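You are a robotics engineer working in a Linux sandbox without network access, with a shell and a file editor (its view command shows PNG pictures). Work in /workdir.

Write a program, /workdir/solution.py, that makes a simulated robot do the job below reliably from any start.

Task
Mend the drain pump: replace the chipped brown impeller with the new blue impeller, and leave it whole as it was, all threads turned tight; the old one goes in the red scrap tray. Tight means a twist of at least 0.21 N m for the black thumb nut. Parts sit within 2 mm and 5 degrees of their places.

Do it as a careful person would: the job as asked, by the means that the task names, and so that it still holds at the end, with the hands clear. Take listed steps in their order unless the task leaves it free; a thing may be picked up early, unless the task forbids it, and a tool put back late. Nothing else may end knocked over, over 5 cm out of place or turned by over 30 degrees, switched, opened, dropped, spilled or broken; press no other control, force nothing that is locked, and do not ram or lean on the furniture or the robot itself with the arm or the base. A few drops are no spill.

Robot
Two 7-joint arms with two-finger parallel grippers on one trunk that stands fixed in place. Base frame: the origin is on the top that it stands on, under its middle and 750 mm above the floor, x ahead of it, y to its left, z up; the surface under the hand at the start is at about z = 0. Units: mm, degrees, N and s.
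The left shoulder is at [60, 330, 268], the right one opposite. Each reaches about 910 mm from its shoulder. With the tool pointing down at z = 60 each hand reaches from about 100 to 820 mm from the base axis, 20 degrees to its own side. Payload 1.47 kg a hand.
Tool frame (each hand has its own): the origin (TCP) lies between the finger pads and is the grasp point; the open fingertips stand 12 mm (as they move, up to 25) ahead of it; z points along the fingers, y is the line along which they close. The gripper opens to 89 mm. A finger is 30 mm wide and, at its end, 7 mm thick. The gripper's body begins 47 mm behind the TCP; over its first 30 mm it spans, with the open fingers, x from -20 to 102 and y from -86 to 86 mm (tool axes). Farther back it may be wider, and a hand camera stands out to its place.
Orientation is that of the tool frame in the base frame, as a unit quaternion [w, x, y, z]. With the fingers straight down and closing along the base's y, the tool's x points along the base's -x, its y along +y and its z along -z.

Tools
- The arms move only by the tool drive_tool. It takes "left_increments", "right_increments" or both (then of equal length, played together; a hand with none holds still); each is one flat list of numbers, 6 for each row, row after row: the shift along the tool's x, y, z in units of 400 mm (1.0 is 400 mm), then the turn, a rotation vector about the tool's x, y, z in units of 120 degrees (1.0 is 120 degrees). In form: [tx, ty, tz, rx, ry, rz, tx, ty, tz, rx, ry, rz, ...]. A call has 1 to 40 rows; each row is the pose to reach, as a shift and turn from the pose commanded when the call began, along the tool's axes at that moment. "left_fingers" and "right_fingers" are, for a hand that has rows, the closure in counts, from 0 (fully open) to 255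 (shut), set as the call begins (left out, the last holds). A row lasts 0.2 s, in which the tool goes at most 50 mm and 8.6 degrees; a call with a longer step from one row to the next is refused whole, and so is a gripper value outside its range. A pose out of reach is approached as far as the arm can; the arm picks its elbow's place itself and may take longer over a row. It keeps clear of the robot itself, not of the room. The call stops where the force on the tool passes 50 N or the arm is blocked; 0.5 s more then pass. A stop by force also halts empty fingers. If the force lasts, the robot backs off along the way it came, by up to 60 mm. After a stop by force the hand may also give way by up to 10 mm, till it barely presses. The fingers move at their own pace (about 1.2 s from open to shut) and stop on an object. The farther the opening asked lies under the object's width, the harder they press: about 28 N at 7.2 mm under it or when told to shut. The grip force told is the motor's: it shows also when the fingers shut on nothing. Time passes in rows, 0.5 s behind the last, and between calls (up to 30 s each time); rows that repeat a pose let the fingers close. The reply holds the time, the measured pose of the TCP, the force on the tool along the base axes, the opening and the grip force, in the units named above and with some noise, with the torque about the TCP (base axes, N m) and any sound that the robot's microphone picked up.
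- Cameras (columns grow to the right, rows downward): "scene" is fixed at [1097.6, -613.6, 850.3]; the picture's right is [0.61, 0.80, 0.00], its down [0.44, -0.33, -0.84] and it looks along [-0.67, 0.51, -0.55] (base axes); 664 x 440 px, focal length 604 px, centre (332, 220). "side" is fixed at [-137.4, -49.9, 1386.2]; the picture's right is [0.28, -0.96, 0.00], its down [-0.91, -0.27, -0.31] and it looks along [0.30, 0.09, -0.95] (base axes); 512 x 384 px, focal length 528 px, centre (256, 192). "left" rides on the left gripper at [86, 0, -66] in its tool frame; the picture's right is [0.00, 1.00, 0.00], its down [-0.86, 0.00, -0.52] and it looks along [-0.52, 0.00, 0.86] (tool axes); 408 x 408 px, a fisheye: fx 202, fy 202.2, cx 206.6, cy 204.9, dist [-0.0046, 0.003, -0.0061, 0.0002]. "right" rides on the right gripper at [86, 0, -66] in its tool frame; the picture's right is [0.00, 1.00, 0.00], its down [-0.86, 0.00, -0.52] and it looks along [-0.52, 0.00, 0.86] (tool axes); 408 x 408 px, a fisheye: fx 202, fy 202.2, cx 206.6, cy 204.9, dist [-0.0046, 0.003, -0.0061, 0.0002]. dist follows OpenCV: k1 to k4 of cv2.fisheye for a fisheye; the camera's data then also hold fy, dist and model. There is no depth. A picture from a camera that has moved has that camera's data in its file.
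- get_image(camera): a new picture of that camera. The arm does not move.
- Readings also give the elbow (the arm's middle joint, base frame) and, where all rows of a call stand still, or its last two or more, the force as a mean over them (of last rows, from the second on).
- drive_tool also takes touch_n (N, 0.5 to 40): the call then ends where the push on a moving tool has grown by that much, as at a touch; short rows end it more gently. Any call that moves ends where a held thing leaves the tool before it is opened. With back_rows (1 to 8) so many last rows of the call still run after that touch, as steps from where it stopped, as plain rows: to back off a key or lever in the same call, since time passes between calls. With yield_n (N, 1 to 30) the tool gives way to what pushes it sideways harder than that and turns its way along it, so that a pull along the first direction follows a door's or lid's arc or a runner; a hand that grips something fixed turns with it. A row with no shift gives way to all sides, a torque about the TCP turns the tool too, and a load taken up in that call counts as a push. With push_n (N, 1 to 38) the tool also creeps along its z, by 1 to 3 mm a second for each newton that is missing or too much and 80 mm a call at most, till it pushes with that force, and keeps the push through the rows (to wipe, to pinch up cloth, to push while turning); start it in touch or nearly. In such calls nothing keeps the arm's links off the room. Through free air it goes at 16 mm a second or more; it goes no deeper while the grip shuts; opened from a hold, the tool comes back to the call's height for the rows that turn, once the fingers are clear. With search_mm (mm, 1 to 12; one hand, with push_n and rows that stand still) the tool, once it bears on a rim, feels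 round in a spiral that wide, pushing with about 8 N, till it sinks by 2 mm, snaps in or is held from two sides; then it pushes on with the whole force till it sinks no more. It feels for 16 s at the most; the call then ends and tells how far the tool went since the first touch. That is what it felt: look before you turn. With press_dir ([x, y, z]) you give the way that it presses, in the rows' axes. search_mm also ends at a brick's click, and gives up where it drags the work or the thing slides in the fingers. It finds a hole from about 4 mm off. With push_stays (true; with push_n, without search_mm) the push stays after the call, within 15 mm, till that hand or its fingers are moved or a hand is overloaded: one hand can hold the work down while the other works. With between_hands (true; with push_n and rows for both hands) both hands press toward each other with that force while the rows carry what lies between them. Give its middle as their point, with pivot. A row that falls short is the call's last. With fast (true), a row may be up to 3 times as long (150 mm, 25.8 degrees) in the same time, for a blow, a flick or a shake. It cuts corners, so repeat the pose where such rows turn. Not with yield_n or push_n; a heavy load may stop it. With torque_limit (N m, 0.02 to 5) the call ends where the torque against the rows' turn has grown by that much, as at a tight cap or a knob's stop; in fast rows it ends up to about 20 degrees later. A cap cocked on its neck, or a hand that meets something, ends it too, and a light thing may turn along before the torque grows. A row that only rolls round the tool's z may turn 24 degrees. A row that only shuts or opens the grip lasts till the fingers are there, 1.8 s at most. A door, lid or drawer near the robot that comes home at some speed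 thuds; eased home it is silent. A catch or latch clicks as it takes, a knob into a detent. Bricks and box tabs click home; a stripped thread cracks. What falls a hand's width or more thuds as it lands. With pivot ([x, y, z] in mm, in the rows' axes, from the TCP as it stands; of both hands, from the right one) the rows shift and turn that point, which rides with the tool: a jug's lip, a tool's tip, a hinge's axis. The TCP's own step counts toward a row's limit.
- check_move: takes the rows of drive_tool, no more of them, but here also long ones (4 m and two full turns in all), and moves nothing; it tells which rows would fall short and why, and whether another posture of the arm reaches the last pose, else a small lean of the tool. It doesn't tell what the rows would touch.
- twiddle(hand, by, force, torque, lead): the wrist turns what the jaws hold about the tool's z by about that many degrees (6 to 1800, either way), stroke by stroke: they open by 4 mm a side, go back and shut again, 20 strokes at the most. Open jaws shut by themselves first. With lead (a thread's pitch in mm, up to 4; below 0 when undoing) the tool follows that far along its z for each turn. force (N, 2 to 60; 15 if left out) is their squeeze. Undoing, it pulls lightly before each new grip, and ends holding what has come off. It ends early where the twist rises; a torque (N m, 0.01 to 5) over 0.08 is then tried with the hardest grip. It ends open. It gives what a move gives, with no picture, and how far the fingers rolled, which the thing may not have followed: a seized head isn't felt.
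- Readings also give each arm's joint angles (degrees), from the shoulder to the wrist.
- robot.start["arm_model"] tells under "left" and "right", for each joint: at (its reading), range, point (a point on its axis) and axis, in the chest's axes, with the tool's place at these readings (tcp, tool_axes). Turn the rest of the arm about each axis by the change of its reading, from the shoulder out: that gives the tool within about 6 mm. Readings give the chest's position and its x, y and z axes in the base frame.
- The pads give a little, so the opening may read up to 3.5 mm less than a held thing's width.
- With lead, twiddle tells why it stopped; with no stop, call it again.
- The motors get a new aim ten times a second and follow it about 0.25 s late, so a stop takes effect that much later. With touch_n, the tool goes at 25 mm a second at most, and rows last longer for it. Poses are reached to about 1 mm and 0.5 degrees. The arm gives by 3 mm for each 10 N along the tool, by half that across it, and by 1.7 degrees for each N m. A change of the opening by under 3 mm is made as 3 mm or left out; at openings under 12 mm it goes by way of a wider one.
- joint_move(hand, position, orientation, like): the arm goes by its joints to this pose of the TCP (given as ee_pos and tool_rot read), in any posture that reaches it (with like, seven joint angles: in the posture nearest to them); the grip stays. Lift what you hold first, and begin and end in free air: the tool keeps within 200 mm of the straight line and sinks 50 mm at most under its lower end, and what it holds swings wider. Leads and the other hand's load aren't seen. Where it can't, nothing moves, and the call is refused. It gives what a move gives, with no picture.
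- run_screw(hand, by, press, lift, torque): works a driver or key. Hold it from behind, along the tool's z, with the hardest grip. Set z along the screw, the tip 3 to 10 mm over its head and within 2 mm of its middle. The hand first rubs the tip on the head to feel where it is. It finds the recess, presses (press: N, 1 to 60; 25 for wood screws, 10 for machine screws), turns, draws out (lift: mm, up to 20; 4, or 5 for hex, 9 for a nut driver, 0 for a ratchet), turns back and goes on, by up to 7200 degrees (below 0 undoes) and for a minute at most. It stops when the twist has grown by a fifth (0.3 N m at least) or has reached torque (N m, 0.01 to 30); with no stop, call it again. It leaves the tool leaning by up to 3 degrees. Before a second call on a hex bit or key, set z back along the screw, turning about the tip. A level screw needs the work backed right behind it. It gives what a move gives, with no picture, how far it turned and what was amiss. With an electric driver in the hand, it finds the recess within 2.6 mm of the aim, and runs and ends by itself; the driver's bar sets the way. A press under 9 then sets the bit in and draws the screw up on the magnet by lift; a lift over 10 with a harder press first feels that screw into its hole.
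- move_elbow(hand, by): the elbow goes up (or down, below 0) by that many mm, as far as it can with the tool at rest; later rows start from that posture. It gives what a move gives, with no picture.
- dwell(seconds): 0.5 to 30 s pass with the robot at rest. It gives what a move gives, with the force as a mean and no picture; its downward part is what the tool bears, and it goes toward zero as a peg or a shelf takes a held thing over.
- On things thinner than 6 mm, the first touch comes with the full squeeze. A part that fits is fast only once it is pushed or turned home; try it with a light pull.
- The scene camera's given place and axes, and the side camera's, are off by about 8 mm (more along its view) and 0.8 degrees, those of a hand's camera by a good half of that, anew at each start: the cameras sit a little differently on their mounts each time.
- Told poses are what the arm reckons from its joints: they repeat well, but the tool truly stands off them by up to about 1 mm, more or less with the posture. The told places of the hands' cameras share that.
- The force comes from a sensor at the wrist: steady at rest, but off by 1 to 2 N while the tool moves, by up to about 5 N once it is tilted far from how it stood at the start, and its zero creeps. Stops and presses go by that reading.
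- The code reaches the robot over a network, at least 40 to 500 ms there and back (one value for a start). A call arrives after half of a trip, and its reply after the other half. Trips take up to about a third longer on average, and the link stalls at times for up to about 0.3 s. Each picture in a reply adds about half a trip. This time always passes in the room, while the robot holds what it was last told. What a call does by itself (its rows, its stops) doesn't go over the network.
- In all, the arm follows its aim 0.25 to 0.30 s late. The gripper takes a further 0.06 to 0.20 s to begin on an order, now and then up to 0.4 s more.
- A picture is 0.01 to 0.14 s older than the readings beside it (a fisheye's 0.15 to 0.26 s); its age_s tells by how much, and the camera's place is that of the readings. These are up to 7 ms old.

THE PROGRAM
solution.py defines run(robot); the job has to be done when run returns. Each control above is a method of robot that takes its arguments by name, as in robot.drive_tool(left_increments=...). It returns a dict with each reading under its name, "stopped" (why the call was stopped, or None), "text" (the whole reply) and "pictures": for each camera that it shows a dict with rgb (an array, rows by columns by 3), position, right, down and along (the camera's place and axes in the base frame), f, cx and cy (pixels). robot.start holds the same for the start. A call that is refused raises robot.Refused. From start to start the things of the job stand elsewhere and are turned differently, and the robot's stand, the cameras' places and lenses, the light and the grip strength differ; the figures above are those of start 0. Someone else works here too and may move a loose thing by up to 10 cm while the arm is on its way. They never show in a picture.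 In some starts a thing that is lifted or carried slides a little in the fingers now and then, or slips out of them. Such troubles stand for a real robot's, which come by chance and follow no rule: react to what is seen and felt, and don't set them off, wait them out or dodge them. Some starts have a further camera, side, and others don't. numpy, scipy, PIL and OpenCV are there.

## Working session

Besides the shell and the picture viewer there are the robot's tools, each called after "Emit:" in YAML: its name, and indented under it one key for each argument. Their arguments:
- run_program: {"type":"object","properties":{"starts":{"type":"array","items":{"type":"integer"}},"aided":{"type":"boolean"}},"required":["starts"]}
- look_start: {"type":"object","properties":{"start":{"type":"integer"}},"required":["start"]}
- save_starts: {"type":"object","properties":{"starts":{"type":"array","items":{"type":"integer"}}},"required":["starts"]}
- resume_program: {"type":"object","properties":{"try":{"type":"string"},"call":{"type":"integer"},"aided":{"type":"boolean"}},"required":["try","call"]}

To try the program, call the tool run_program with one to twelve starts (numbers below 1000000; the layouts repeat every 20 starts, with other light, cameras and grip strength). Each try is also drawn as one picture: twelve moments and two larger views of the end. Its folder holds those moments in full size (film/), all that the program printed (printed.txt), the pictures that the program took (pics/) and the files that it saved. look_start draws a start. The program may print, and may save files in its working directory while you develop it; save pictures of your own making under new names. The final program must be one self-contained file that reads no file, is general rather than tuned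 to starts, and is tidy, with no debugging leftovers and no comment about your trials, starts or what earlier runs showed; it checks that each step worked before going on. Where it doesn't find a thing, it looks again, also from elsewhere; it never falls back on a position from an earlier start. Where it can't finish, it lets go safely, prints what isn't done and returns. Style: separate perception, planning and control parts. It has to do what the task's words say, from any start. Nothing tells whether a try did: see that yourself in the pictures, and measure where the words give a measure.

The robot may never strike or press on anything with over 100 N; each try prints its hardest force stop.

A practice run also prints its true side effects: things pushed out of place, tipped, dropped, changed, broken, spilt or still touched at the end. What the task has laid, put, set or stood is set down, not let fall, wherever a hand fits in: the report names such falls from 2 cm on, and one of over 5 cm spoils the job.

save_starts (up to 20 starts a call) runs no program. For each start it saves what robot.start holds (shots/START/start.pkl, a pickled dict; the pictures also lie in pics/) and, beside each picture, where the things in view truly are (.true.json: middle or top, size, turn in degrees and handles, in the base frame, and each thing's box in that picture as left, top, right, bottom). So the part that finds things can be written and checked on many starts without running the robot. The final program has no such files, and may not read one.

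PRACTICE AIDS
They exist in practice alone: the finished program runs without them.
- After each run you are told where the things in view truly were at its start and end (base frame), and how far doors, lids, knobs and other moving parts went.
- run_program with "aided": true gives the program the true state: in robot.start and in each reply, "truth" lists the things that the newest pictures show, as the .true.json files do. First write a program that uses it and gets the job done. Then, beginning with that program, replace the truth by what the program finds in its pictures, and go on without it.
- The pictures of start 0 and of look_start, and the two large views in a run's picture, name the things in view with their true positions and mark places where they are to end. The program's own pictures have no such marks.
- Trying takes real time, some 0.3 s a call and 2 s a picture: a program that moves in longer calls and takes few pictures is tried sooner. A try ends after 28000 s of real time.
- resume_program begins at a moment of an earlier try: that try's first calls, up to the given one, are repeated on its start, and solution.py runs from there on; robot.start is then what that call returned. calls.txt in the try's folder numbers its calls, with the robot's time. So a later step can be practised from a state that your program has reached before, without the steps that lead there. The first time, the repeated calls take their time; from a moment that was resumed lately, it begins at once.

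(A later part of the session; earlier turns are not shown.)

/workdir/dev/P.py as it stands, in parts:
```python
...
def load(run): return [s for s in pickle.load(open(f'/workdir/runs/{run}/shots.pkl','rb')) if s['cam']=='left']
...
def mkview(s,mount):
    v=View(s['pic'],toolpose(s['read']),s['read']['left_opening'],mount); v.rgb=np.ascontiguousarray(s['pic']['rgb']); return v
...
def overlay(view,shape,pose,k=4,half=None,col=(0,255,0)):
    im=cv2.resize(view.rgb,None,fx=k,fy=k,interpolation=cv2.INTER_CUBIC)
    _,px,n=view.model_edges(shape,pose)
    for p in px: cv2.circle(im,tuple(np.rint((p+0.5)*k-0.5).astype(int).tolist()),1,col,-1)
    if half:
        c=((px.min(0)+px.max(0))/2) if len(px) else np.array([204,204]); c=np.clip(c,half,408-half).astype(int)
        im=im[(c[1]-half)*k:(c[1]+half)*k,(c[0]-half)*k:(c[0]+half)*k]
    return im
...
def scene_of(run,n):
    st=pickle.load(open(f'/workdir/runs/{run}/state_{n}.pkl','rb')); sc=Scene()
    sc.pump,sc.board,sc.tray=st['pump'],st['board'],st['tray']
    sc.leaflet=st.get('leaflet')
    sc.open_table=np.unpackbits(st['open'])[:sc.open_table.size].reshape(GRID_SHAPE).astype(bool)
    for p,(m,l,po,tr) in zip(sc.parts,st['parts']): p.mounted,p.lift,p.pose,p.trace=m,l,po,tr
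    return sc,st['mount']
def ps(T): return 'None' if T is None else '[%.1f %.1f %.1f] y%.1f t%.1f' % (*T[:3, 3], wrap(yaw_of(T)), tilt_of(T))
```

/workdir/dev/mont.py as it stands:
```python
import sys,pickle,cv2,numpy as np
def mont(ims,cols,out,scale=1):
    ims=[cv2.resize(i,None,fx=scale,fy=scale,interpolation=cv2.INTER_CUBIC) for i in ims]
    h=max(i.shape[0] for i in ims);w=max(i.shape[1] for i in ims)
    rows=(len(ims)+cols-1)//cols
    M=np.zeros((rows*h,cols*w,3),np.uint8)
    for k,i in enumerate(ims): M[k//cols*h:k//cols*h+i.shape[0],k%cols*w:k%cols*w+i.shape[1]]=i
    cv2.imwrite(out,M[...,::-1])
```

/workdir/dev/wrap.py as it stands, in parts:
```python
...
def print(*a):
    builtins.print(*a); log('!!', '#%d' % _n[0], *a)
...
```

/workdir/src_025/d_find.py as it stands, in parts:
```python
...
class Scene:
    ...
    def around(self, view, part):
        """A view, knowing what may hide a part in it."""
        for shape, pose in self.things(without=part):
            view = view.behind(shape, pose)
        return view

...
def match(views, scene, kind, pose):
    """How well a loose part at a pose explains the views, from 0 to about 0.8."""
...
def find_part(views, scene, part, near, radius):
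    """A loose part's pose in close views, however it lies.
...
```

Emit:
run_program:
  starts: [147,148,149,150,151,152,153,154,155,156,157,158]
  aided: true

```text
start 147: the program ran to its end; ended at 1277 s after 359 calls; force stops 0; side effects: none; picture: runs/025_start147/film.png
truly, at the start (base frame, mm): pump motor middle [179.0, -165.0, 59.0], turned -89.0 degrees; new blue impeller middle [200.0, 4.0, 18.0], turned 159.0 degrees; pump cover middle [166.0, -163.0, 98.0], turned -89.0 degrees; black thumb nut middle [178.0, -107.0, 114.0], turned -89.0 degrees; black thumb nut middle [180.0, -217.0, 114.0], turned -89.0 degrees; chipped brown impeller middle [179.0, -165.0, 82.0], turned -89.0 degrees; scrap top [208.0, 242.0, 4.0], turned -95.0 degrees; drain pump leaflet middle [490.0, 93.0, 133.0], turned -88.0 degrees; perfume bottle trigger middle [612.0, -238.0, 29.0], turned to -0.0 degrees (shut 0.0, open 16.0); pump parts board middle [212.0, 53.0, 4.0], turned -87.0 degrees; perfume spray bottle middle [579.0, -307.0, 29.0], turned 173.0 degrees; bagged beige trousers middle [302.0, -573.0, 29.0], turned -103.0 degrees; open laundry bag middle [315.0, -577.0, 21.0]; folded t-shirt middle [813.0, 122.0, 93.0], turned -87.0 degrees; folded sarong middle [303.0, -574.0, 9.0], turned -103.0 degrees; folded sweatshirt middle [824.0, 186.0, 138.0], turned -101.0 degrees
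truly, at the end (base frame, mm): pump motor middle [181.0, -164.0, 59.0], turned -90.0 degrees; new blue impeller middle [181.0, -164.0, 82.0], turned 89.0 degrees; pump cover middle [167.0, -161.0, 98.0], turned -90.0 degrees; black thumb nut middle [181.0, -106.0, 114.0], turned -175.0 degrees; black thumb nut middle [180.0, -216.0, 114.0], turned 173.0 degrees; chipped brown impeller middle [228.0, 241.0, 14.0], turned -175.0 degrees; scrap top [208.0, 242.0, 4.0], turned -95.0 degrees; drain pump leaflet middle [490.0, 93.0, 133.0], turned -88.0 degrees; pump parts board middle [212.0, 53.0, 4.0], turned -87.0 degrees; bagged beige trousers middle [302.0, -573.0, 29.0], turned -103.0 degrees; red scrap tray middle [208.0, 242.0, 15.0], turned -95.0 degrees; open laundry bag middle [315.0, -577.0, 21.0]; folded sarong middle [303.0, -574.0, 9.0], turned -103.0 degrees
truly, parts that move: perfume bottle trigger turns from 0 (shut) to 16 (open) degrees: -0 at the start, -0 to -0 on the way, -0 at the end
The pump is mended.

start 148: the program ran to its end; ended at 1463 s after 356 calls; force stops 0; side effects: none; picture: runs/025_start148/film.png
truly, at the start (base frame, mm): pump motor middle [162.0, -151.0, 59.0], turned -141.0 degrees; new blue impeller middle [213.0, 33.0, 18.0], turned 54.0 degrees; pump cover middle [156.0, -139.0, 98.0], turned -141.0 degrees; black thumb nut middle [207.0, -115.0, 114.0], turned -141.0 degrees; black thumb nut middle [121.0, -184.0, 114.0], turned -141.0 degrees; chipped brown impeller middle [162.0, -151.0, 82.0], turned -141.0 degrees; scrap top [217.0, 294.0, 4.0], turned -87.0 degrees; drain pump leaflet middle [504.0, 97.0, 133.0], turned -88.0 degrees; paper slip middle [574.0, -420.0, 1.0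], its own corners [[566.0, -378.0, 0.0], [538.0, -443.0, 0.0], [582.0, -462.0, 0.0], [610.0, -398.0, 0.0]], 100% lying open; folded sweater middle [761.0, -532.0, 129.0], turned -97.0 degrees; perfume spray bottle middle [579.0, -257.0, 29.0], turned 173.0 degrees; folded shirt middle [770.0, -508.0, 101.0], turned -92.0 degrees; open laundry bag middle [315.0, -527.0, 21.0]; bagged beige trousers middle [302.0, -523.0, 29.0], turned -103.0 degrees; folded brown trousers middle [785.0, -524.0, 77.0], turned -91.0 degrees; folded sarong middle [303.0, -524.0, 9.0], turned -103.0 degrees
truly, at the end (base frame, mm): pump motor middle [165.0, -150.0, 59.0], turned -137.0 degrees; new blue impeller middle [165.0, -150.0, 82.0], turned 133.0 degrees; pump cover middle [158.0, -138.0, 98.0], turned -137.0 degrees; black thumb nut middle [207.0, -110.0, 114.0], turned 174.0 degrees; black thumb nut middle [126.0, -185.0, 114.0], turned -89.0 degrees; chipped brown impeller middle [237.0, 294.0, 14.0], turned 0.0 degrees; scrap top [217.0, 294.0, 4.0], turned -87.0 degrees; drain pump leaflet middle [504.0, 97.0, 133.0], turned -88.0 degrees; pump parts board middle [235.0, 107.0, 4.0], turned -87.0 degrees; red scrap tray middle [217.0, 294.0, 15.0], turned -87.0 degrees; bagged beige trousers middle [302.0, -523.0, 29.0], turned -103.0 degrees; open laundry bag middle [315.0, -527.0, 21.0]; folded sarong middle [303.0, -524.0, 9.0], turned -103.0 degrees
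truly, parts that move: perfume bottle trigger turns from 0 (shut) to 16 (open) degrees: -0 at the start, -0 to -0 on the way, -0 at the end
The pump is mended.

start 149: the program ran to its end; ended at 1201 s after 361 calls; force stops 0; side effects: none; picture: runs/025_start149/film.png
truly, at the start (base frame, mm): pump motor middle [337.0, -180.0, 59.0], turned -121.0 degrees; new blue impeller middle [293.0, 85.0, 18.0], turned -156.0 degrees; pump cover middle [327.0, -171.0, 98.0], turned -121.0 degrees; black thumb nut middle [366.0, -130.0, 114.0], turned -121.0 degrees; black thumb nut middle [310.0, -225.0, 114.0], turned -121.0 degrees; chipped brown impeller middle [337.0, -180.0, 82.0], turned -121.0 degrees; scrap top [298.0, 274.0, 4.0], turned -79.0 degrees; pump parts board middle [335.0, 83.0, 4.0], turned -87.0 degrees; bagged beige trousers middle [402.0, -523.0, 29.0], turned -103.0 degrees; open laundry bag middle [415.0, -527.0, 21.0]; folded sarong middle [403.0, -524.0, 9.0], turned -103.0 degrees; drain pump leaflet middle [609.0, 92.0, 133.0], turned -88.0 degrees; perfume spray bottle middle [679.0, -257.0, 29.0], turned 173.0 degrees; red scrap tray middle [298.0, 274.0, 15.0], turned -79.0 degrees
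truly, at the end (base frame, mm): pump motor middle [336.0, -180.0, 59.0], turned -121.0 degrees; new blue impeller middle [337.0, -180.0, 82.0], turned -121.0 degrees; pump cover middle [327.0, -171.0, 98.0], turned -121.0 degrees; black thumb nut middle [366.0, -130.0, 114.0], turned -174.0 degrees; black thumb nut middle [310.0, -225.0, 114.0], turned 166.0 degrees; chipped brown impeller middle [299.0, 270.0, 14.0], turned -165.0 degrees; scrap top [298.0, 274.0, 4.0], turned -79.0 degrees; pump parts board middle [335.0, 83.0, 4.0], turned -87.0 degrees; red scrap tray middle [298.0, 274.0, 15.0], turned -79.0 degrees; drain pump leaflet middle [609.0, 92.0, 133.0], turned -88.0 degrees; bagged beige trousers middle [402.0, -523.0, 29.0], turned -103.0 degrees; open laundry bag middle [415.0, -527.0, 21.0]; folded sarong middle [403.0, -524.0, 9.0], turned -103.0 degrees
truly, parts that move: perfume bottle trigger turns from 0 (shut) to 16 (open) degrees: -0 at the start, -0 to -0 on the way, -0 at the end
Trying to take off the cover: the cover slipped out of the fingers.
The pump is mended.

start 150: the program ran to its end; ended at 1227 s after 329 calls; force stops 0; side effects: none; picture: runs/025_start150/film.png
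truly, at the start (base frame, mm): pump motor middle [334.0, -239.0, 59.0], turned -103.0 degrees; new blue impeller middle [258.0, 16.0, 18.0], turned -13.0 degrees; pump cover middle [322.0, -233.0, 98.0], turned -103.0 degrees; black thumb nut middle [347.0, -182.0, 114.0], turned -103.0 degrees; black thumb nut middle [323.0, -290.0, 114.0], turned -103.0 degrees; scrap top [249.0, 243.0, 4.0], turned -96.0 degrees; bagged beige trousers middle [352.0, -573.0, 29.0], turned -103.0 degrees; open laundry bag middle [365.0, -577.0, 21.0]; folded sarong middle [353.0, -574.0, 9.0], turned -103.0 degrees; drain pump leaflet middle [544.0, 58.0, 133.0], turned -84.0 degrees; paper slip middle [624.0, -470.0, 1.0], its own corners [[616.0, -428.0, 0.0], [588.0, -493.0, 0.0], [632.0, -512.0, 0.0], [660.0, -448.0, 0.0]], 100% lying open; perfume spray bottle middle [629.0, -307.0, 29.0], turned 173.0 degrees; pump parts board middle [261.0, 49.0, 4.0], turned -86.0 degrees; folded sweater middle [811.0, -582.0, 129.0], turned -97.0 degrees; perfume bottle trigger middle [662.0, -238.0, 29.0], turned to -0.0 degrees (shut 0.0, open 16.0)
truly, at the end (base frame, mm): pump motor middle [334.0, -239.0, 59.0], turned -103.0 degrees; new blue impeller middle [334.0, -239.0, 82.0], turned 77.0 degrees; pump cover middle [322.0, -233.0, 98.0], turned -103.0 degrees; black thumb nut middle [347.0, -182.0, 114.0], turned -143.0 degrees; black thumb nut middle [323.0, -289.0, 114.0], turned -30.0 degrees; chipped brown impeller middle [269.0, 240.0, 14.0], turned -180.0 degrees; scrap top [249.0, 243.0, 4.0], turned -96.0 degrees; drain pump leaflet middle [544.0, 58.0, 133.0], turned -84.0 degrees; pump parts board middle [261.0, 49.0, 4.0], turned -86.0 degrees; red scrap tray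 middle [249.0, 243.0, 15.0], turned -96.0 degrees; bagged beige trousers middle [352.0, -573.0, 29.0], turned -103.0 degrees; open laundry bag middle [365.0, -577.0, 21.0]; folded sarong middle [353.0, -574.0, 9.0], turned -103.0 degrees
truly, parts that move: perfume bottle trigger turns from 0 (shut) to 16 (open) degrees: -0 at the start, -0 to -0 on the way, -0 at the end
The pump is mended.

start 151: the program ran to its end; ended at 1270 s after 382 calls; force stops 0; side effects: none; picture: runs/025_start151/film.png
truly, at the start (base frame, mm): pump motor middle [276.0, -202.0, 59.0], turned -110.0 degrees; new blue impeller middle [247.0, 9.0, 18.0], turned 132.0 degrees; pump cover middle [265.0, -195.0, 98.0], turned -110.0 degrees; black thumb nut middle [296.0, -148.0, 114.0], turned -110.0 degrees; black thumb nut middle [259.0, -251.0, 114.0], turned -110.0 degrees; scrap top [302.0, 269.0, 4.0], turned -90.0 degrees; bagged beige trousers middle [402.0, -523.0, 29.0], turned -103.0 degrees; open laundry bag middle [415.0, -527.0, 21.0]; folded sarong middle [403.0, -524.0, 9.0], turned -103.0 degrees; pump parts board middle [342.0, 87.0, 4.0], turned -91.0 degrees; drain pump leaflet middle [590.0, 98.0, 133.0], turned -89.0 degrees
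truly, at the end (base frame, mm): pump motor middle [276.0, -202.0, 59.0], turned -110.0 degrees; new blue impeller middle [277.0, -203.0, 82.0], turned 160.0 degrees; pump cover middle [264.0, -195.0, 98.0], turned -109.0 degrees; black thumb nut middle [296.0, -148.0, 114.0], turned -159.0 degrees; black thumb nut middle [259.0, -251.0, 114.0], turned -36.0 degrees; chipped brown impeller middle [302.0, 269.0, 14.0], turned -135.0 degrees; scrap top [302.0, 269.0, 4.0], turned -90.0 degrees; pump parts board middle [342.0, 87.0, 4.0], turned -91.0 degrees; red scrap tray middle [302.0, 269.0, 15.0], turned -90.0 degrees; drain pump leaflet middle [590.0, 98.0, 133.0], turned -89.0 degrees; bagged beige trousers middle [402.0, -523.0, 29.0], turned -103.0 degrees; open laundry bag middle [415.0, -527.0, 21.0]; folded sarong middle [403.0, -524.0, 9.0], turned -103.0 degrees
truly, parts that move: perfume bottle trigger turns from 0 (shut) to 16 (open) degrees: -0 at the start, -0 to -0 on the way, -0 at the end
Trying to take off the cover: the cover slipped out of the fingers.
Trying to put the cover back: the cover slipped out of the fingers.
The pump is mended.

start 152: the program ran to its end; ended at 1253 s after 377 calls; force stops 0; side effects: none; picture: runs/025_start152/film.png
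truly, at the start (base frame, mm): pump motor middle [283.0, -192.0, 59.0], turned -76.0 degrees; new blue impeller middle [203.0, -29.0, 18.0], turned -66.0 degrees; pump cover middle [269.0, -193.0, 98.0], turned -76.0 degrees; black thumb nut middle [269.0, -136.0, 114.0], turned -75.0 degrees; black thumb nut middle [296.0, -243.0, 114.0], turned -75.0 degrees; scrap top [245.0, 230.0, 4.0], turned -98.0 degrees; bagged beige trousers middle [352.0, -573.0, 29.0], turned -103.0 degrees; open laundry bag middle [365.0, -577.0, 21.0]; drain pump leaflet middle [543.0, 64.0, 133.0], turned -93.0 degrees; folded sarong middle [353.0, -574.0, 9.0], turned -103.0 degrees; paper slip middle [624.0, -470.0, 1.0], its own corners [[616.0, -428.0, 0.0], [588.0, -493.0, 0.0], [632.0, -512.0, 0.0], [660.0, -448.0, 0.0]], 100% lying open; perfume spray bottle middle [629.0, -307.0, 29.0], turned 173.0 degrees; pump parts board middle [293.0, 30.0, 4.0], turned -101.0 degrees; folded sweater middle [811.0, -582.0, 129.0], turned -97.0 degrees; perfume bottle trigger middle [662.0, -238.0, 29.0], turned to -0.0 degrees (shut 0.0, open 16.0)
truly, at the end (base frame, mm): pump motor middle [283.0, -193.0, 59.0], turned -76.0 degrees; new blue impeller middle [283.0, -193.0, 82.0], turned -166.0 degrees; pump cover middle [270.0, -193.0, 98.0], turned -75.0 degrees; black thumb nut middle [269.0, -136.0, 114.0], turned -73.0 degrees; black thumb nut middle [296.0, -243.0, 114.0], turned -161.0 degrees; chipped brown impeller middle [246.0, 230.0, 14.0], turned -134.0 degrees; scrap top [245.0, 230.0, 4.0], turned -98.0 degrees; drain pump leaflet middle [543.0, 64.0, 133.0], turned -93.0 degrees; red scrap tray middle [245.0, 230.0, 15.0], turned -98.0 degrees; pump parts board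 middle [293.0, 30.0, 4.0], turned -101.0 degrees; bagged beige trousers middle [352.0, -573.0, 29.0], turned -103.0 degrees; open laundry bag middle [365.0, -577.0, 21.0]; folded sarong middle [353.0, -574.0, 9.0], turned -103.0 degrees
truly, parts that move: perfume bottle trigger turns from 0 (shut) to 16 (open) degrees: -0 at the start, -0 to -0 on the way, -0 at the end
Trying to screw on the first thumb nut: the fingers didn't close on the thumb nut as they should.
The pump is mended.

start 153: the program ran to its end; ended at 1289 s after 341 calls; force stops 0; side effects: none; picture: runs/025_start153/film.png
truly, at the start (base frame, mm): pump motor middle [238.0, -147.0, 59.0], turned -142.0 degrees; new blue impeller middle [237.0, 77.0, 18.0], turned 108.0 degrees; pump cover middle [232.0, -135.0, 98.0], turned -142.0 degrees; black thumb nut middle [283.0, -112.0, 114.0], turned -142.0 degrees; black thumb nut middle [197.0, -180.0, 114.0], turned -142.0 degrees; chipped brown impeller middle [238.0, -147.0, 82.0], turned -142.0 degrees; scrap top [259.0, 293.0, 4.0], turned -90.0 degrees; drain pump leaflet middle [553.0, 115.0, 133.0], turned -93.0 degrees; perfume spray bottle middle [629.0, -257.0, 29.0], turned 173.0 degrees; bagged beige trousers middle [352.0, -523.0, 29.0], turned -103.0 degrees; open laundry bag middle [365.0, -527.0, 21.0]; folded sarong middle [353.0, -524.0, 9.0], turned -103.0 degrees; pump parts board middle [288.0, 87.0, 4.0], turned -78.0 degrees; paper slip middle [624.0, -420.0, 1.0], its own corners [[616.0, -379.0, 0.0], [588.0, -443.0, 0.0], [632.0, -462.0, 0.0], [660.0, -398.0, 0.0]], 100% lying open; red scrap tray middle [259.0, 293.0, 15.0], turned -90.0 degrees
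truly, at the end (base frame, mm): pump motor middle [238.0, -146.0, 59.0], turned -142.0 degrees; new blue impeller middle [238.0, -146.0, 82.0], turned 128.0 degrees; pump cover middle [232.0, -134.0, 98.0], turned -142.0 degrees; black thumb nut middle [284.0, -110.0, 114.0], turned 148.0 degrees; black thumb nut middle [197.0, -178.0, 114.0], turned 117.0 degrees; chipped brown impeller middle [281.0, 293.0, 14.0], turned 0.0 degrees; scrap top [259.0, 293.0, 4.0], turned -90.0 degrees; drain pump leaflet middle [553.0, 115.0, 133.0], turned -93.0 degrees; pump parts board middle [288.0, 87.0, 4.0], turned -78.0 degrees; red scrap tray middle [259.0, 293.0, 15.0], turned -90.0 degrees; bagged beige trousers middle [352.0, -523.0, 29.0], turned -103.0 degrees; open laundry bag middle [365.0, -527.0, 21.0]; folded sarong middle [353.0, -524.0, 9.0], turned -103.0 degrees
truly, parts that move: perfume bottle trigger turns from 0 (shut) to 16 (open) degrees: -0 at the start, -0 to -0 on the way, -0 at the end
The pump is mended.

start 154: the program ran to its end; ended at 1162 s after 352 calls; force stops 0; side effects: none; picture: runs/025_start154/film.png
truly, at the start (base frame, mm): pump motor middle [355.0, -180.0, 59.0], turned -80.0 degrees; new blue impeller middle [227.0, 37.0, 18.0], turned -62.0 degrees; pump cover middle [341.0, -179.0, 98.0], turned -80.0 degrees; black thumb nut middle [345.0, -123.0, 114.0], turned -80.0 degrees; black thumb nut middle [364.0, -231.0, 114.0], turned -80.0 degrees; scrap top [266.0, 230.0, 4.0], turned -71.0 degrees; bagged beige trousers middle [352.0, -573.0, 29.0], turned -103.0 degrees; open laundry bag middle [365.0, -577.0, 21.0]; folded sarong middle [353.0, -574.0, 9.0], turned -103.0 degrees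; perfume spray bottle middle [629.0, -307.0, 29.0], turned 173.0 degrees; paper slip middle [624.0, -470.0, 1.0], its own corners [[616.0, -429.0, 0.0], [588.0, -493.0, 0.0], [632.0, -512.0, 0.0], [660.0, -448.0, 0.0]], 100% lying open; pump parts board middle [299.0, 32.0, 4.0], turned -93.0 degrees; drain pump leaflet middle [562.0, 71.0, 133.0], turned -91.0 degrees; perfume bottle trigger middle [662.0, -238.0, 29.0], turned to -0.0 degrees (shut 0.0, open 16.0); folded sweater middle [811.0, -583.0, 129.0], turned -97.0 degrees; red scrap tray middle [266.0, 230.0, 15.0], turned -71.0 degrees
truly, at the end (base frame, mm): pump motor middle [354.0, -180.0, 59.0], turned -80.0 degrees; new blue impeller middle [355.0, -180.0, 82.0], turned 100.0 degrees; pump cover middle [341.0, -180.0, 98.0], turned -80.0 degrees; black thumb nut middle [345.0, -123.0, 114.0], turned -143.0 degrees; black thumb nut middle [363.0, -231.0, 114.0], turned 178.0 degrees; chipped brown impeller middle [265.0, 230.0, 14.0], turned -135.0 degrees; scrap top [266.0, 230.0, 4.0], turned -71.0 degrees; drain pump leaflet middle [562.0, 71.0, 133.0], turned -91.0 degrees; red scrap tray middle [266.0, 230.0, 15.0], turned -71.0 degrees; pump parts board middle [300.0, 32.0, 4.0], turned -93.0 degrees; bagged beige trousers middle [352.0, -573.0, 29.0], turned -103.0 degrees; open laundry bag middle [365.0, -577.0, 21.0]; folded sarong middle [353.0, -574.0, 9.0], turned -103.0 degrees
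truly, parts that move: perfume bottle trigger turns from 0 (shut) to 16 (open) degrees: -0 at the start, -0 to -0 on the way, -0 at the end
The pump is mended.

start 155: the program ran to its end; ended at 1333 s after 419 calls; force stops 0; side effects: none; picture: runs/025_start155/film.png
truly, at the start (base frame, mm): pump motor middle [250.0, -139.0, 59.0], turned -138.0 degrees; new blue impeller middle [325.0, 23.0, 18.0], turned 108.0 degrees; pump cover middle [243.0, -127.0, 98.0], turned -138.0 degrees; black thumb nut middle [293.0, -100.0, 114.0], turned -138.0 degrees; black thumb nut middle [211.0, -173.0, 114.0], turned -138.0 degrees; chipped brown impeller middle [250.0, -139.0, 82.0], turned -138.0 degrees; scrap top [299.0, 316.0, 4.0], turned -104.0 degrees; drain pump leaflet middle [598.0, 114.0, 133.0], turned -93.0 degrees; pump parts board middle [347.0, 78.0, 4.0], turned -93.0 degrees; bagged beige trousers middle [402.0, -523.0, 29.0], turned -103.0 degrees; open laundry bag middle [415.0, -527.0, 21.0]; folded sarong middle [403.0, -524.0, 9.0], turned -103.0 degrees; red scrap tray middle [299.0, 316.0, 15.0], turned -104.0 degrees; perfume spray bottle middle [679.0, -257.0, 29.0], turned 173.0 degrees
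truly, at the end (base frame, mm): pump motor middle [250.0, -138.0, 59.0], turned -138.0 degrees; new blue impeller middle [250.0, -139.0, 82.0], turned 132.0 degrees; pump cover middle [243.0, -126.0, 98.0], turned -138.0 degrees; black thumb nut middle [308.0, 20.0, 17.0], turned 172.0 degrees; black thumb nut middle [211.0, -173.0, 114.0], turned 141.0 degrees; chipped brown impeller middle [299.0, 317.0, 14.0], turned 30.0 degrees; scrap top [299.0, 316.0, 4.0], turned -104.0 degrees; pump parts board middle [347.0, 78.0, 4.0], turned -93.0 degrees; drain pump leaflet middle [598.0, 114.0, 133.0], turned -93.0 degrees; red scrap tray middle [299.0, 316.0, 15.0], turned -104.0 degrees; bagged beige trousers middle [402.0, -523.0, 29.0], turned -103.0 degrees; open laundry bag middle [415.0, -527.0, 21.0]; folded sarong middle [403.0, -524.0, 9.0], turned -103.0 degrees
truly, parts that move: perfume bottle trigger turns from 0 (shut) to 16 (open) degrees: -0 at the start, -0 to -0 on the way, -0 at the end
Trying to screw on the second thumb nut: the thumb nut no longer lies where it was seen.
Trying to screw on the second thumb nut: the hand can't get at the thumb nut.
Trying to screw on the second thumb nut: the hand can't get at the thumb nut.
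Trying to screw on the second thumb nut: the hand can't get at the thumb nut.
Trying to screw on the second thumb nut: the hand can't get at the thumb nut.
Trying to screw on the second thumb nut: the hand can't get at the thumb nut.
Trying to screw on the second thumb nut: the hand can't get at the thumb nut.
Trying to screw on the second thumb nut: the hand can't get at the thumb nut.
Trying to screw on the second thumb nut: the hand can't get at the thumb nut.
Trying to screw on the second thumb nut: the hand can't get at the thumb nut.
Not done: screw on the second thumb nut; check that the first thumb nut is still tight.

start 156: the program ran to its end; ended at 1316 s after 431 calls; force stops 0; side effects: none; picture: runs/025_start156/film.png
truly, at the start (base frame, mm): pump motor middle [217.0, -235.0, 59.0], turned -59.0 degrees; new blue impeller middle [227.0, 67.0, 18.0], turned -167.0 degrees; pump cover middle [204.0, -239.0, 98.0], turned -59.0 degrees; black thumb nut middle [187.0, -185.0, 114.0], turned -59.0 degrees; black thumb nut middle [244.0, -280.0, 114.0], turned -59.0 degrees; chipped brown impeller middle [217.0, -235.0, 82.0], turned -59.0 degrees; scrap top [260.0, 252.0, 4.0], turned -110.0 degrees; drain pump leaflet middle [544.0, 116.0, 133.0], turned -94.0 degrees; bagged beige trousers middle [352.0, -573.0, 29.0], turned -103.0 degrees; open laundry bag middle [365.0, -577.0, 21.0]; pump parts board middle [290.0, 40.0, 4.0], turned -90.0 degrees; folded sarong middle [353.0, -574.0, 9.0], turned -103.0 degrees; perfume spray bottle middle [629.0, -307.0, 29.0], turned 173.0 degrees
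truly, at the end (base frame, mm): pump motor middle [217.0, -235.0, 59.0], turned -59.0 degrees; new blue impeller middle [217.0, -235.0, 82.0], turned 122.0 degrees; pump cover middle [205.0, -240.0, 98.0], turned -58.0 degrees; black thumb nut middle [187.0, -185.0, 114.0], turned -61.0 degrees; black thumb nut middle [244.0, -280.0, 114.0], turned -37.0 degrees; chipped brown impeller middle [261.0, 255.0, 14.0], turned -165.0 degrees; scrap top [260.0, 252.0, 4.0], turned -110.0 degrees; drain pump leaflet middle [544.0, 116.0, 133.0], turned -94.0 degrees; pump parts board middle [290.0, 40.0, 4.0], turned -90.0 degrees; red scrap tray middle [260.0, 252.0, 15.0], turned -110.0 degrees; bagged beige trousers middle [352.0, -573.0, 29.0], turned -103.0 degrees; open laundry bag middle [365.0, -577.0, 21.0]; folded sarong middle [353.0, -574.0, 9.0], turned -103.0 degrees
truly, parts that move: perfume bottle trigger turns from 0 (shut) to 16 (open) degrees: -0 at the start, -0 to -0 on the way, -0 at the end
Trying to take off the second thumb nut: the thumb nut slipped out of the fingers.
Trying to fit the blue impeller: the blue impeller no longer lies where it was seen.
Trying to put the cover back: the cover slipped out of the fingers.
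Trying to screw on the second thumb nut: the thumb nut slipped out of the fingers.
The pump is mended.

start 157: the program ran to its end; ended at 1220 s after 336 calls; force stops 0; side effects: none; picture: runs/025_start157/film.png
truly, at the start (base frame, mm): pump motor middle [349.0, -165.0, 59.0], turned -56.0 degrees; new blue impeller middle [208.0, 70.0, 16.0], turned 162.0 degrees; pump cover middle [336.0, -170.0, 98.0], turned -56.0 degrees; black thumb nut middle [316.0, -117.0, 114.0], turned -56.0 degrees; black thumb nut middle [378.0, -208.0, 114.0], turned -56.0 degrees; chipped brown impeller middle [349.0, -165.0, 82.0], turned -56.0 degrees; scrap top [257.0, 232.0, 4.0], turned -90.0 degrees; drain pump leaflet middle [560.0, 50.0, 133.0], turned -90.0 degrees; pump parts board middle [307.0, 47.0, 4.0], turned -91.0 degrees; perfume spray bottle middle [629.0, -307.0, 29.0], turned 173.0 degrees; red scrap tray middle [257.0, 232.0, 15.0], turned -90.0 degrees; perfume bottle trigger middle [662.0, -238.0, 29.0], turned to -0.0 degrees (shut 0.0, open 16.0); bagged beige trousers middle [352.0, -573.0, 29.0], turned -103.0 degrees; open laundry bag middle [365.0, -577.0, 21.0]; folded sarong middle [353.0, -574.0, 9.0], turned -103.0 degrees; paper slip middle [624.0, -470.0, 1.0], its own corners [[616.0, -429.0, 0.0], [588.0, -493.0, 0.0], [632.0, -512.0, 0.0], [660.0, -448.0, 0.0]], 100% lying open
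truly, at the end (base frame, mm): pump motor middle [349.0, -165.0, 59.0], turned -56.0 degrees; new blue impeller middle [348.0, -166.0, 82.0], turned 124.0 degrees; pump cover middle [336.0, -171.0, 98.0], turned -56.0 degrees; black thumb nut middle [316.0, -117.0, 114.0], turned 32.0 degrees; black thumb nut middle [378.0, -208.0, 114.0], turned -175.0 degrees; chipped brown impeller middle [257.0, 234.0, 14.0], turned -146.0 degrees; scrap top [257.0, 232.0, 4.0], turned -90.0 degrees; pump parts board middle [307.0, 47.0, 4.0], turned -91.0 degrees; drain pump leaflet middle [560.0, 50.0, 133.0], turned -90.0 degrees; red scrap tray middle [257.0, 232.0, 15.0], turned -90.0 degrees; bagged beige trousers middle [352.0, -573.0, 29.0], turned -103.0 degrees; open laundry bag middle [365.0, -577.0, 21.0]; folded sarong middle [353.0, -574.0, 9.0], turned -103.0 degrees
truly, parts that move: perfume bottle trigger turns from 0 (shut) to 16 (open) degrees: -0 at the start, -0 to -0 on the way, -0 at the end
The pump is mended.

start 158: the program ran to its end; ended at 1161 s after 337 calls; force stops 0; side effects: none; picture: runs/025_start158/film.png
truly, at the start (base frame, mm): pump motor middle [316.0, -129.0, 59.0], turned -67.0 degrees; new blue impeller middle [239.0, 109.0, 18.0], turned 90.0 degrees; pump cover middle [302.0, -131.0, 98.0], turned -67.0 degrees; black thumb nut middle [293.0, -76.0, 114.0], turned -67.0 degrees; black thumb nut middle [336.0, -177.0, 114.0], turned -67.0 degrees; chipped brown impeller middle [316.0, -129.0, 82.0], turned -67.0 degrees; scrap top [247.0, 271.0, 4.0], turned -81.0 degrees; drain pump leaflet middle [552.0, 114.0, 133.0], turned -93.0 degrees; pump parts board middle [267.0, 90.0, 4.0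], turned -90.0 degrees; red scrap tray middle [247.0, 271.0, 15.0], turned -81.0 degrees; perfume spray bottle middle [629.0, -257.0, 29.0], turned 173.0 degrees
truly, at the end (base frame, mm): pump motor middle [315.0, -129.0, 59.0], turned -66.0 degrees; new blue impeller middle [315.0, -129.0, 82.0], turned 24.0 degrees; pump cover middle [302.0, -132.0, 98.0], turned -66.0 degrees; black thumb nut middle [292.0, -76.0, 114.0], turned -129.0 degrees; black thumb nut middle [336.0, -177.0, 114.0], turned 173.0 degrees; chipped brown impeller middle [266.0, 274.0, 14.0], turned -154.0 degrees; scrap top [247.0, 271.0, 4.0], turned -81.0 degrees; drain pump leaflet middle [552.0, 114.0, 133.0], turned -93.0 degrees; pump parts board middle [267.0, 90.0, 4.0], turned -90.0 degrees; red scrap tray middle [247.0, 271.0, 15.0], turned -81.0 degrees; bagged beige trousers middle [352.0, -523.0, 29.0], turned -103.0 degrees; open laundry bag middle [365.0, -527.0, 21.0]; folded sarong middle [353.0, -524.0, 9.0], turned -103.0 degrees
truly, parts that move: perfume bottle trigger turns from 0 (shut) to 16 (open) degrees: -0 at the start, -0 to -0 on the way, -0 at the end
The pump is mended.
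```

```bash
cd /workdir; awk '/^== screw on the second/{f=1} f' runs/025_start155/log.txt | head -75 | sed 's/motor.*cover [-0-9,]* [-0-9]* [0-9]*;//' | cut -c1-210; ls runs/025_start155/state*; echo; grep -B22 "didn't close" runs/025_start152/log.txt | sed 's/motor.*cover [-0-9,]* [-0-9]* [0-9]*;//' | cut -c1-170 | tail -12
```

```text
== screw on the second thumb nut #272 w1742
#273 check l 13 every row is in reach
#274 t947 w1745 drive L13  -> [258.5 77.4 89.4] y-150.0 t179.9 F [-0.5, 1.0, 1.2] Tz -0.01 op 42.0 J 39 13 77  
#275 pic53  nut 319,112,17 176 0; nut 211,-173,114 141 0; brown 299,317,14 30 0
#276 t950 w1748 drive L7  -> [309.8 107.5 88.8] y-150.0 t179.9 F [-0.7, 0.8, 1.3] Tz -0.01 op 42.0 J 34 8 69  
#277 pic54  nut 319,112,17 176 0; nut 211,-173,114 141 0; brown 299,317,14 30 0
  * sight_part thumb nut[[319, 112, 22]] 0.1s
  * find_part thumb nut[319.0 112.0 8.0] y5.8 t0.0ag 0.73 0.71 0.7s
#278 check l 6 every row is in reach
#279 t953 w1753 drive L6 left_fingers=132.0 -> [318.6 112.0 74.3] y-143.9 t179.9 F [-0.9, 0.9, 1.2] Tz -0.01 op 42.0 J 32 8 74  
#280 pic55  nut 308,20,17 172 0; nut 211,-173,114 141 0; brown 299,317,14 30 0
  * follow_part thumb nutNone 0.2s
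!! #280 Trying to screw on the second thumb nut: the thumb nut no longer lies where it was seen.
#281 t956 w1757 drive L10 touch_n=12.0 -> [318.7 112.8 124.6] y-143.9 t180.0 F [-0.8, 0.8, 1.1] Tz -0.01 op 42.0 J 32 7 73  
#282 t959 w1760 drive L10  -> [329.8 140.3 339.8] y-141.5 t179.9 F [-0.8, 1.1, 1.0] Tz -0.01 op 42.0 J 31 3 72  
#283 t960 w1761 joint L0 position=[330.0, 140.0, 340.0] like=[35.0, -29.0, 0.0, 125.0, 0.0, 83.0, 73.7] -> [329.8 140.1 339.8] y-141.5 t179.9 F [-0.7, 1.0, 0.9] Tz -0.01 op 42.0 J 32 1 72  
#284 t964 w1765 drive L20  -> [311.3 -19.6 309.6] y79.7 t179.7 F [-0.7, 1.2, 1.0] Tz -0.01 op 42.0 J 56 -1 -45  
#285 t968 w1768 drive L14  -> [300.7 -109.9 309.6] y0.2 t179.7 F [-0.7, 1.2, 1.0] Tz -0.02 op 42.0 J 59 2 -118  
#286 pic56  nut 308,20,17 172 0; nut 211,-173,114 141 0; brown 299,317,14 30 0
#287 t971 w1772 drive L11  -> [300.2 129.9 309.5] y0.1 t180.0 F [-0.8, 1.3, 1.4] Tz -0.01 op 42.0 J 55 -11 -133  
#288 pic57  nut 308,20,17 172 0; nut 211,-173,114 141 0; brown 299,317,14 30 0
  * find_pump [249.7 -140.8 0.0] y-138.3 t0.0ag 0.48 0.61 2.1s
  * find_rectangle wood[346.7 77.2 0.0] y87.3 t0.0ag 0.70 0.83 0.1s
  * find_rectangle red[300.9 316.9 0.0] y74.4 t0.0ag 0.66 0.56 0.1s
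  * find_leaflet [500.3 117.8 0.0] y-2.8 t0.0ag 0.84 0.84 0.4s
#289 check l 20 left hand would fall short: row 14, 15, 16, 17, 18, 19, 20 (row 14: joint 2, 7 at its end (1 is at the shoulder); short by 1.0 mm and 79.0 degrees; another posture of the arm reaches the last po
#290 check l 26 every row is in reach
#291 t980 w1784 drive L20  -> [265.2 144.4 88.7] y126.7 t179.8 F [-0.7, 1.3, 1.2] Tz -0.01 op 42.0 J 33 9 -16  
#292 t982 w1786 drive L6  -> [259.3 146.4 88.9] y149.9 t179.8 F [-0.7, 1.2, 1.3] Tz -0.01 op 42.0 J 30 14 5  
#293 pic58  nut 308,20,17 172 0; nut 211,-173,114 141 0; brown 299,317,14 30 0
#294 t984 w1789 drive L7  -> [310.0 117.7 88.8] y149.9 t179.8 F [-0.6, 1.3, 1.2] Tz -0.01 op 42.0 J 26 15 6  
#295 pic59  nut 308,20,17 172 0; nut 211,-173,114 141 0; brown 299,317,14 30 0
  * sight_part thumb nut[] 0.1s
  * find_part thumb nutNone 0.1s
#296 check l 10 every row is in reach
#297 t988 w1793 drive L10  -> [266.7 111.6 230.2] y179.8 t179.9 F [-0.7, 1.3, 1.1] Tz 0.0 op 42.0 J 26 17 36  
#298 pic60  nut 308,20,17 172 0; nut 211,-173,114 141 0; brown 299,317,14 30 0
#299 t990 w1796 drive L8  -> [386.7 112.1 229.9] y-179.8 t179.9 F [-0.8, 1.1, 1.2] Tz -0.02 op 42.0 J 19 13 30  
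#300 pic61  nut 308,20,17 172 0; nut 211,-173,114 141 0; brown 299,317,14 30 0
  * sight_part thumb nut[[289, -71, 14], [308, 20, 22], [308, -91, 10], [269, -60, 34], [266, -76, 22]] 0.1s
#301 check l 13 every row is in reach
#302 t994 w1802 drive L13  -> [219.3 -70.1 134.4] y-179.8 t179.9 F [-0.7, 1.4, 1.2] Tz -0.01 op 42.0 J 33 34 68  
#303 pic62  nut 308,20,17 172 0; nut 211,-173,114 141 0; brown 299,317,14 30 0
#304 t997 w1804 drive L7  -> [278.9 -70.6 156.7] y-180.0 t179.9 F [-0.7, 1.2, 1.1] Tz -0.01 op 42.0 J 30 31 62  
#305 pic63  nut 308,20,17 172 0; nut 211,-173,114 141 0; brown 299,317,14 30 0
  * sight_part thumb nut[[285, -99, 10], [269, -112, 110], [284, -95, 118], [286, -96, 26]] 0.1s
  * find_part thumb nut[288.8 -104.8 28.6] y114.1 t122.7ag 0.51 0.43 15.2s
!! #305 Trying to screw on the second thumb nut: the hand can't get at the thumb nut.
#306 t1015 w1836 drive L10 touch_n=12.0 -> [278.7 -70.6 206.8] y-180.0 t179.9 F [-0.8, 1.5, 0.8] Tz -0.02 op 42.0 J 30 31 60  
#307 t1019 w1839 drive L13  -> [330.3 139.9 340.3] y-154.7 t179.7 F [-0.9, 1.5, 1.0] Tz -0.01 op 42.0 J 18 12 53  
#308 t1020 w1840 joint L0 position=[330.0, 140.0, 340.0] like=[35.0, -29.0, 0.0, 125.0, 0.0, 83.0, 60.7] -> [330.2 140.1 339.7] y-154.6 t179.8 F [-0.7, 1.5, 1.1] Tz -0.02 op 42.0 J 36 -1 61  
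#309 t1025 w1845 drive L20  -> [310.0 -29.2 310.1] y67.0 t179.6 F [-0.6, 1.7, 1.1] Tz -0.02 op 42.0 J 59 -4 -57  
#310 t1028 w1848 drive L12  -> [300.0 -109.8 309.7] y0.1 t179.6 F [-0.9, 1.8, 1.2] Tz -0.02 op 42.0 J 61 0 -118  
#311 pic64  nut 308,20,17 172 0; nut 211,-173,114 141 0; brown 299,317,14 30 0
#312 t1031 w1852 drive L11  -> [299.7 129.8 309.7] y0.1 t179.7 F [-0.6, 1.6, 1.1] Tz -0.02 op 42.0 J 57 -13 -132  
#313 pic65  nut 308,20,17 172 0; nut 211,-173,114 141 0; brown 299,317,14 30 0
  * find_pump [249.7 -140.7 0.0] y-138.3 t0.0ag 0.50 0.61 2.0s
  * find_rectangle wood[346.5 77.3 0.0] y87.3 t0.0ag 0.72 0.83 0.1s
  * find_rectangle red[300.7 316.7 0.0] y73.9 t0.0ag 0.66 0.56 0.1s
  * find_leaflet [500.3 117.8 0.0] y-2.8 t0.0ag 0.87 0.83 0.4s
#314 check l 17 every row is in reach
#315 t1039 w1862 drive L17  -> [345.7 -131.0 92.6] y-29.8 t179.8 F [-0.7, 1.8, 1.0] Tz -0.01 op 42.0 J 67 -9 -155  
#316 pic66  nut 308,20,17 172 0; nut 211,-173,114 141 0; brown 299,317,14 30 0
#317 t1041 w1865 drive L7  -> [294.2 -101.9 147.2] y-29.8 t179.8 F [-0.7, 1.6, 1.2] Tz -0.03 op 42.0 J 69 -8 -149  
#318 pic67  nut 308,20,17 172 0; nut 211,-173,114 141 0; brown 299,317,14 30 0
  * follow_pump [249.6 -138.1 0.0] y-138.3 t0.0ag 0.68 0.1s
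  * find_on_pegs thumb nut None 0.0s
  * follow_pump [249.3 -138.2 0.0] y-138.1 t0.0ag 0.72 0.1s
  * find_on_pegs thumb nut None 0.0s
  * sight_part thumb nut[[279, -103, 86], [267, -107, 46], [290, -99, 106]] 0.1s
  * find_part thumb nut[249.9 -105.1 30.4] y-34.8 t143.9ag 0.45 0.55 12.5s
!! #318 Trying to screw on the second thumb nut: the hand can't get at the thumb nut.
#319 t1057 w1894 drive L10 touch_n=12.0 -> [294.5 -101.6 196.9] y-29.8 t179.7 F [-0.7, 1.6, 1.1] Tz -0.01 op 42.0 J 69 -8 -149  
#320 t1061 w1897 drive L14  -> [330.3 139.9 340.0] y5.0 t179.8 F [-0.7, 1.8, 1.0] Tz -0.01 op 42.0 J 56 -15 -131  
#321 t1062 w1898 joint L0 position=[330.0, 140.0, 340.0] like=[35.0, -29.0, 0.0, 125.0, 0.0, 83.0, -140.0] -> [330.6 139.8 340.0] y5.0 t179.9 F [-0.7, 1.5, 1.3] Tz -0.01 op 42.0 J 35 0 -139  
runs/025_start155/state_0.pkl
runs/025_start155/state_106.pkl
runs/025_start155/state_155.pkl
runs/025_start155/state_200.pkl
runs/025_start155/state_21.pkl
runs/025_start155/state_226.pkl
runs/025_start155/state_272.pkl
runs/025_start155/state_31.pkl
runs/025_start155/state_417.pkl
runs/025_start155/state_5.pkl
runs/025_start155/state_60.pkl
runs/025_start155/state_89.pkl

  * find_part thumb nut[142.8 -132.6 0.0] y-2.3 t0.0ag 0.66 0.62 0.7s
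#235 check l 7 every row is in reach
#236 t765 w1385 drive L7 left_fingers=132.0 -> [142.7 -132.9 65.9] y-137.2 t180.0 F [0.9, -0.1, -0.5] Tz 0.0 op 44.2 J 73 6 124  
#237 pic46  nut 163,97,9 -55 0; nut 143,-132,9 -57 0
  * follow_part thumb nut[142.9 -132.6 0.0] y-6.5 t0.0ag 0.64 0.62 0.64 0.2s
#238 t766 w1387 drive L2  -> [142.3 -133.0 65.9] y-141.7 t180.0 F [0.8, 0.2, -0.8] Tz 0.0 op 44.2 J 72 7 120  
#239 t768 w1388 drive L2  -> [143.7 -132.3 65.8] y-141.6 t180.0 F [0.9, 0.1, -0.8] Tz 0.01 op 44.2 J 72 7 120  
#240 t769 w1389 drive L2  -> [142.5 -132.2 65.8] y-141.6 t180.0 F [0.7, 0.1, -0.9] Tz 0.0 op 44.2 J 72 7 120  
#241 t771 w1392 drive L8 touch_n=6.0 -> [142.9 -132.6 28.1] y-141.6 t179.9 F [0.7, 0.1, -0.8] Tz 0.0 op 44.2 J 73 6 121  
#242 t772 w1394 drive L1 left_fingers=255.0 -> [142.9 -132.5 27.8] y-141.6 t180.0 F [0.7, 0.1, -0.7] Tz 0.0 op 0.0 J 73 6 121  
#243 t774 w1395 drive L1 left_fingers=132.0 -> [142.9 -132.5 27.8] y-141.6 t180.0 F [0.7, 0.1, -0.7] Tz 0.0 op 42.2 J 73 6 121  
!! #243 Trying to screw on the first thumb nut: the fingers didn't close on the thumb nut as they should.
```

```bash
cd /workdir; grep "find_part" runs/025_start155/log.txt | tail -11 | cut -c1-100; cat runs/0{18,19,20,22,24,25}_*/log.txt | grep "find_part.*ag" | awk '{for(i=1;i<=NF;i++) if($i ~ /ag$/){m=($(i+1)+$(i+2))/2; print m, $0}}' | sort -n | head -24 | cut -c1-100; cd dev; cat > t34.py <<'E'
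from P import *
run='025_start155'; S=load(run); sc,mount=scene_of(run,272); part=sc.nuts[1]
ims=[]
for i,spot in ((63,(289,-71,14)),(67,(286,-100,22))):
    V=[sc.around(mkview(S[k],mount),part) for k in (i-1,i)]
    part.pose=None
    p=find_part(V,sc,part,np.array(spot,float),50); print(ps(p), p is not None and match(V,sc,part.kind,p))
    if p is not None: ims+=[overlay(v,part.kind.shape,p,3,55) for v in V]
mont(ims,4,'/workdir/v/m.png')
E
python3 t34.py
```

```text
  * find_part thumb nut[319.0 112.0 8.0] y5.8 t0.0ag 0.73 0.71 0.7s
  * find_part thumb nutNone 0.1s
  * find_part thumb nut[288.8 -104.8 28.6] y114.1 t122.7ag 0.51 0.43 15.2s
  * find_part thumb nut[249.9 -105.1 30.4] y-34.8 t143.9ag 0.45 0.55 12.5s
  * find_part thumb nut[290.7 -84.7 24.8] y-46.5 t101.1ag 0.46 0.00 12.8s
  * find_part thumb nut[279.8 -133.1 61.0] y-135.5 t32.2ag 0.53 0.61 9.0s
  * find_part thumb nut[276.8 -106.9 88.0] y-46.6 t116.9ag 0.58 0.54 6.9s
  * find_part thumb nut[297.6 -82.6 15.1] y158.2 t47.1ag 0.63 0.40 13.1s
  * find_part thumb nut[252.2 -120.2 72.6] y80.8 t83.0ag 0.53 0.57 12.1s
  * find_part thumb nut[291.9 -88.7 66.5] y-82.4 t69.4ag 0.53 0.62 15.6s
  * find_part thumb nut[288.1 -102.1 78.0] y-1.9 t167.4ag 0.69 0.49 5.4s
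0.23   * find_part thumb nut[290.7 -84.7 24.8] y-46.5 t101.1ag 0.46 0.00 12.8s
0.47   * find_part thumb nut[288.8 -104.8 28.6] y114.1 t122.7ag 0.51 0.43 15.2s
0.5   * find_part thumb nut[249.9 -105.1 30.4] y-34.8 t143.9ag 0.45 0.55 12.5s
0.515   * find_part thumb nut[218.0 -84.4 0.0] y1.7 t0.0ag 0.52 0.51 3.1s
0.515   * find_part thumb nut[297.6 -82.6 15.1] y158.2 t47.1ag 0.63 0.40 13.1s
0.515   * find_part thumb nut[362.6 -48.4 0.0] y-92.7 t0.0ag 0.57 0.46 7.9s
0.525   * find_part thumb nut[218.6 -106.7 0.0] y-93.8 t0.0ag 0.53 0.52 4.2s
0.525   * find_part thumb nut[362.5 -48.3 0.0] y-94.8 t0.0ag 0.55 0.50 8.8s
0.53   * find_part thumb nut[178.8 -164.7 0.0] y66.1 t0.0ag 0.55 0.51 3.2s
0.53   * find_part thumb nut[260.9 -40.0 0.0] y-70.9 t0.0ag 0.56 0.50 3.9s
0.535   * find_part thumb nut[366.7 -47.5 0.0] y92.0 t0.0ag 0.59 0.48 3.6s
0.54   * find_part thumb nut[218.1 -84.2 0.0] y-26.1 t0.0ag 0.54 0.54 3.0s
0.54   * find_part thumb nut[349.1 -48.0 0.0] y35.6 t0.0ag 0.62 0.46 3.4s
0.545   * find_part thumb nut[182.3 -33.6 0.0] y-91.6 t0.0ag 0.50 0.59 4.2s
0.55   * find_part thumb nut[178.6 -164.7 0.0] y-94.1 t0.0ag 0.55 0.55 3.3s
0.55   * find_part thumb nut[218.7 -106.8 0.0] y-38.6 t0.0ag 0.55 0.55 4.0s
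0.55   * find_part thumb nut[252.2 -120.2 72.6] y80.8 t83.0ag 0.53 0.57 12.1s
0.55   * find_part thumb nut[349.3 -47.9 0.0] y93.6 t0.0ag 0.62 0.48 3.1s
0.55   * find_part thumb nut[369.3 -84.5 0.0] y7.3 t0.0ag 0.50 0.60 5.6s
0.555   * find_part thumb nut[260.7 -39.8 0.0] y-174.2 t0.0ag 0.61 0.50 3.8s
0.56   * find_part thumb nut[276.8 -106.9 88.0] y-46.6 t116.9ag 0.58 0.54 6.9s
0.56   * find_part thumb nut[347.4 -48.0 0.0] y-67.0 t0.0ag 0.57 0.55 3.1s
0.56   * find_part thumb nut[366.5 -47.7 0.0] y176.5 t0.0ag 0.56 0.56 3.8s
0.565   * find_part thumb nut[176.1 -83.9 0.0] y28.7 t0.0ag 0.56 0.57 3.3s
None False
[252.5 -111.1 9.8] y33.5 t20.9 0.5934372965689603
```

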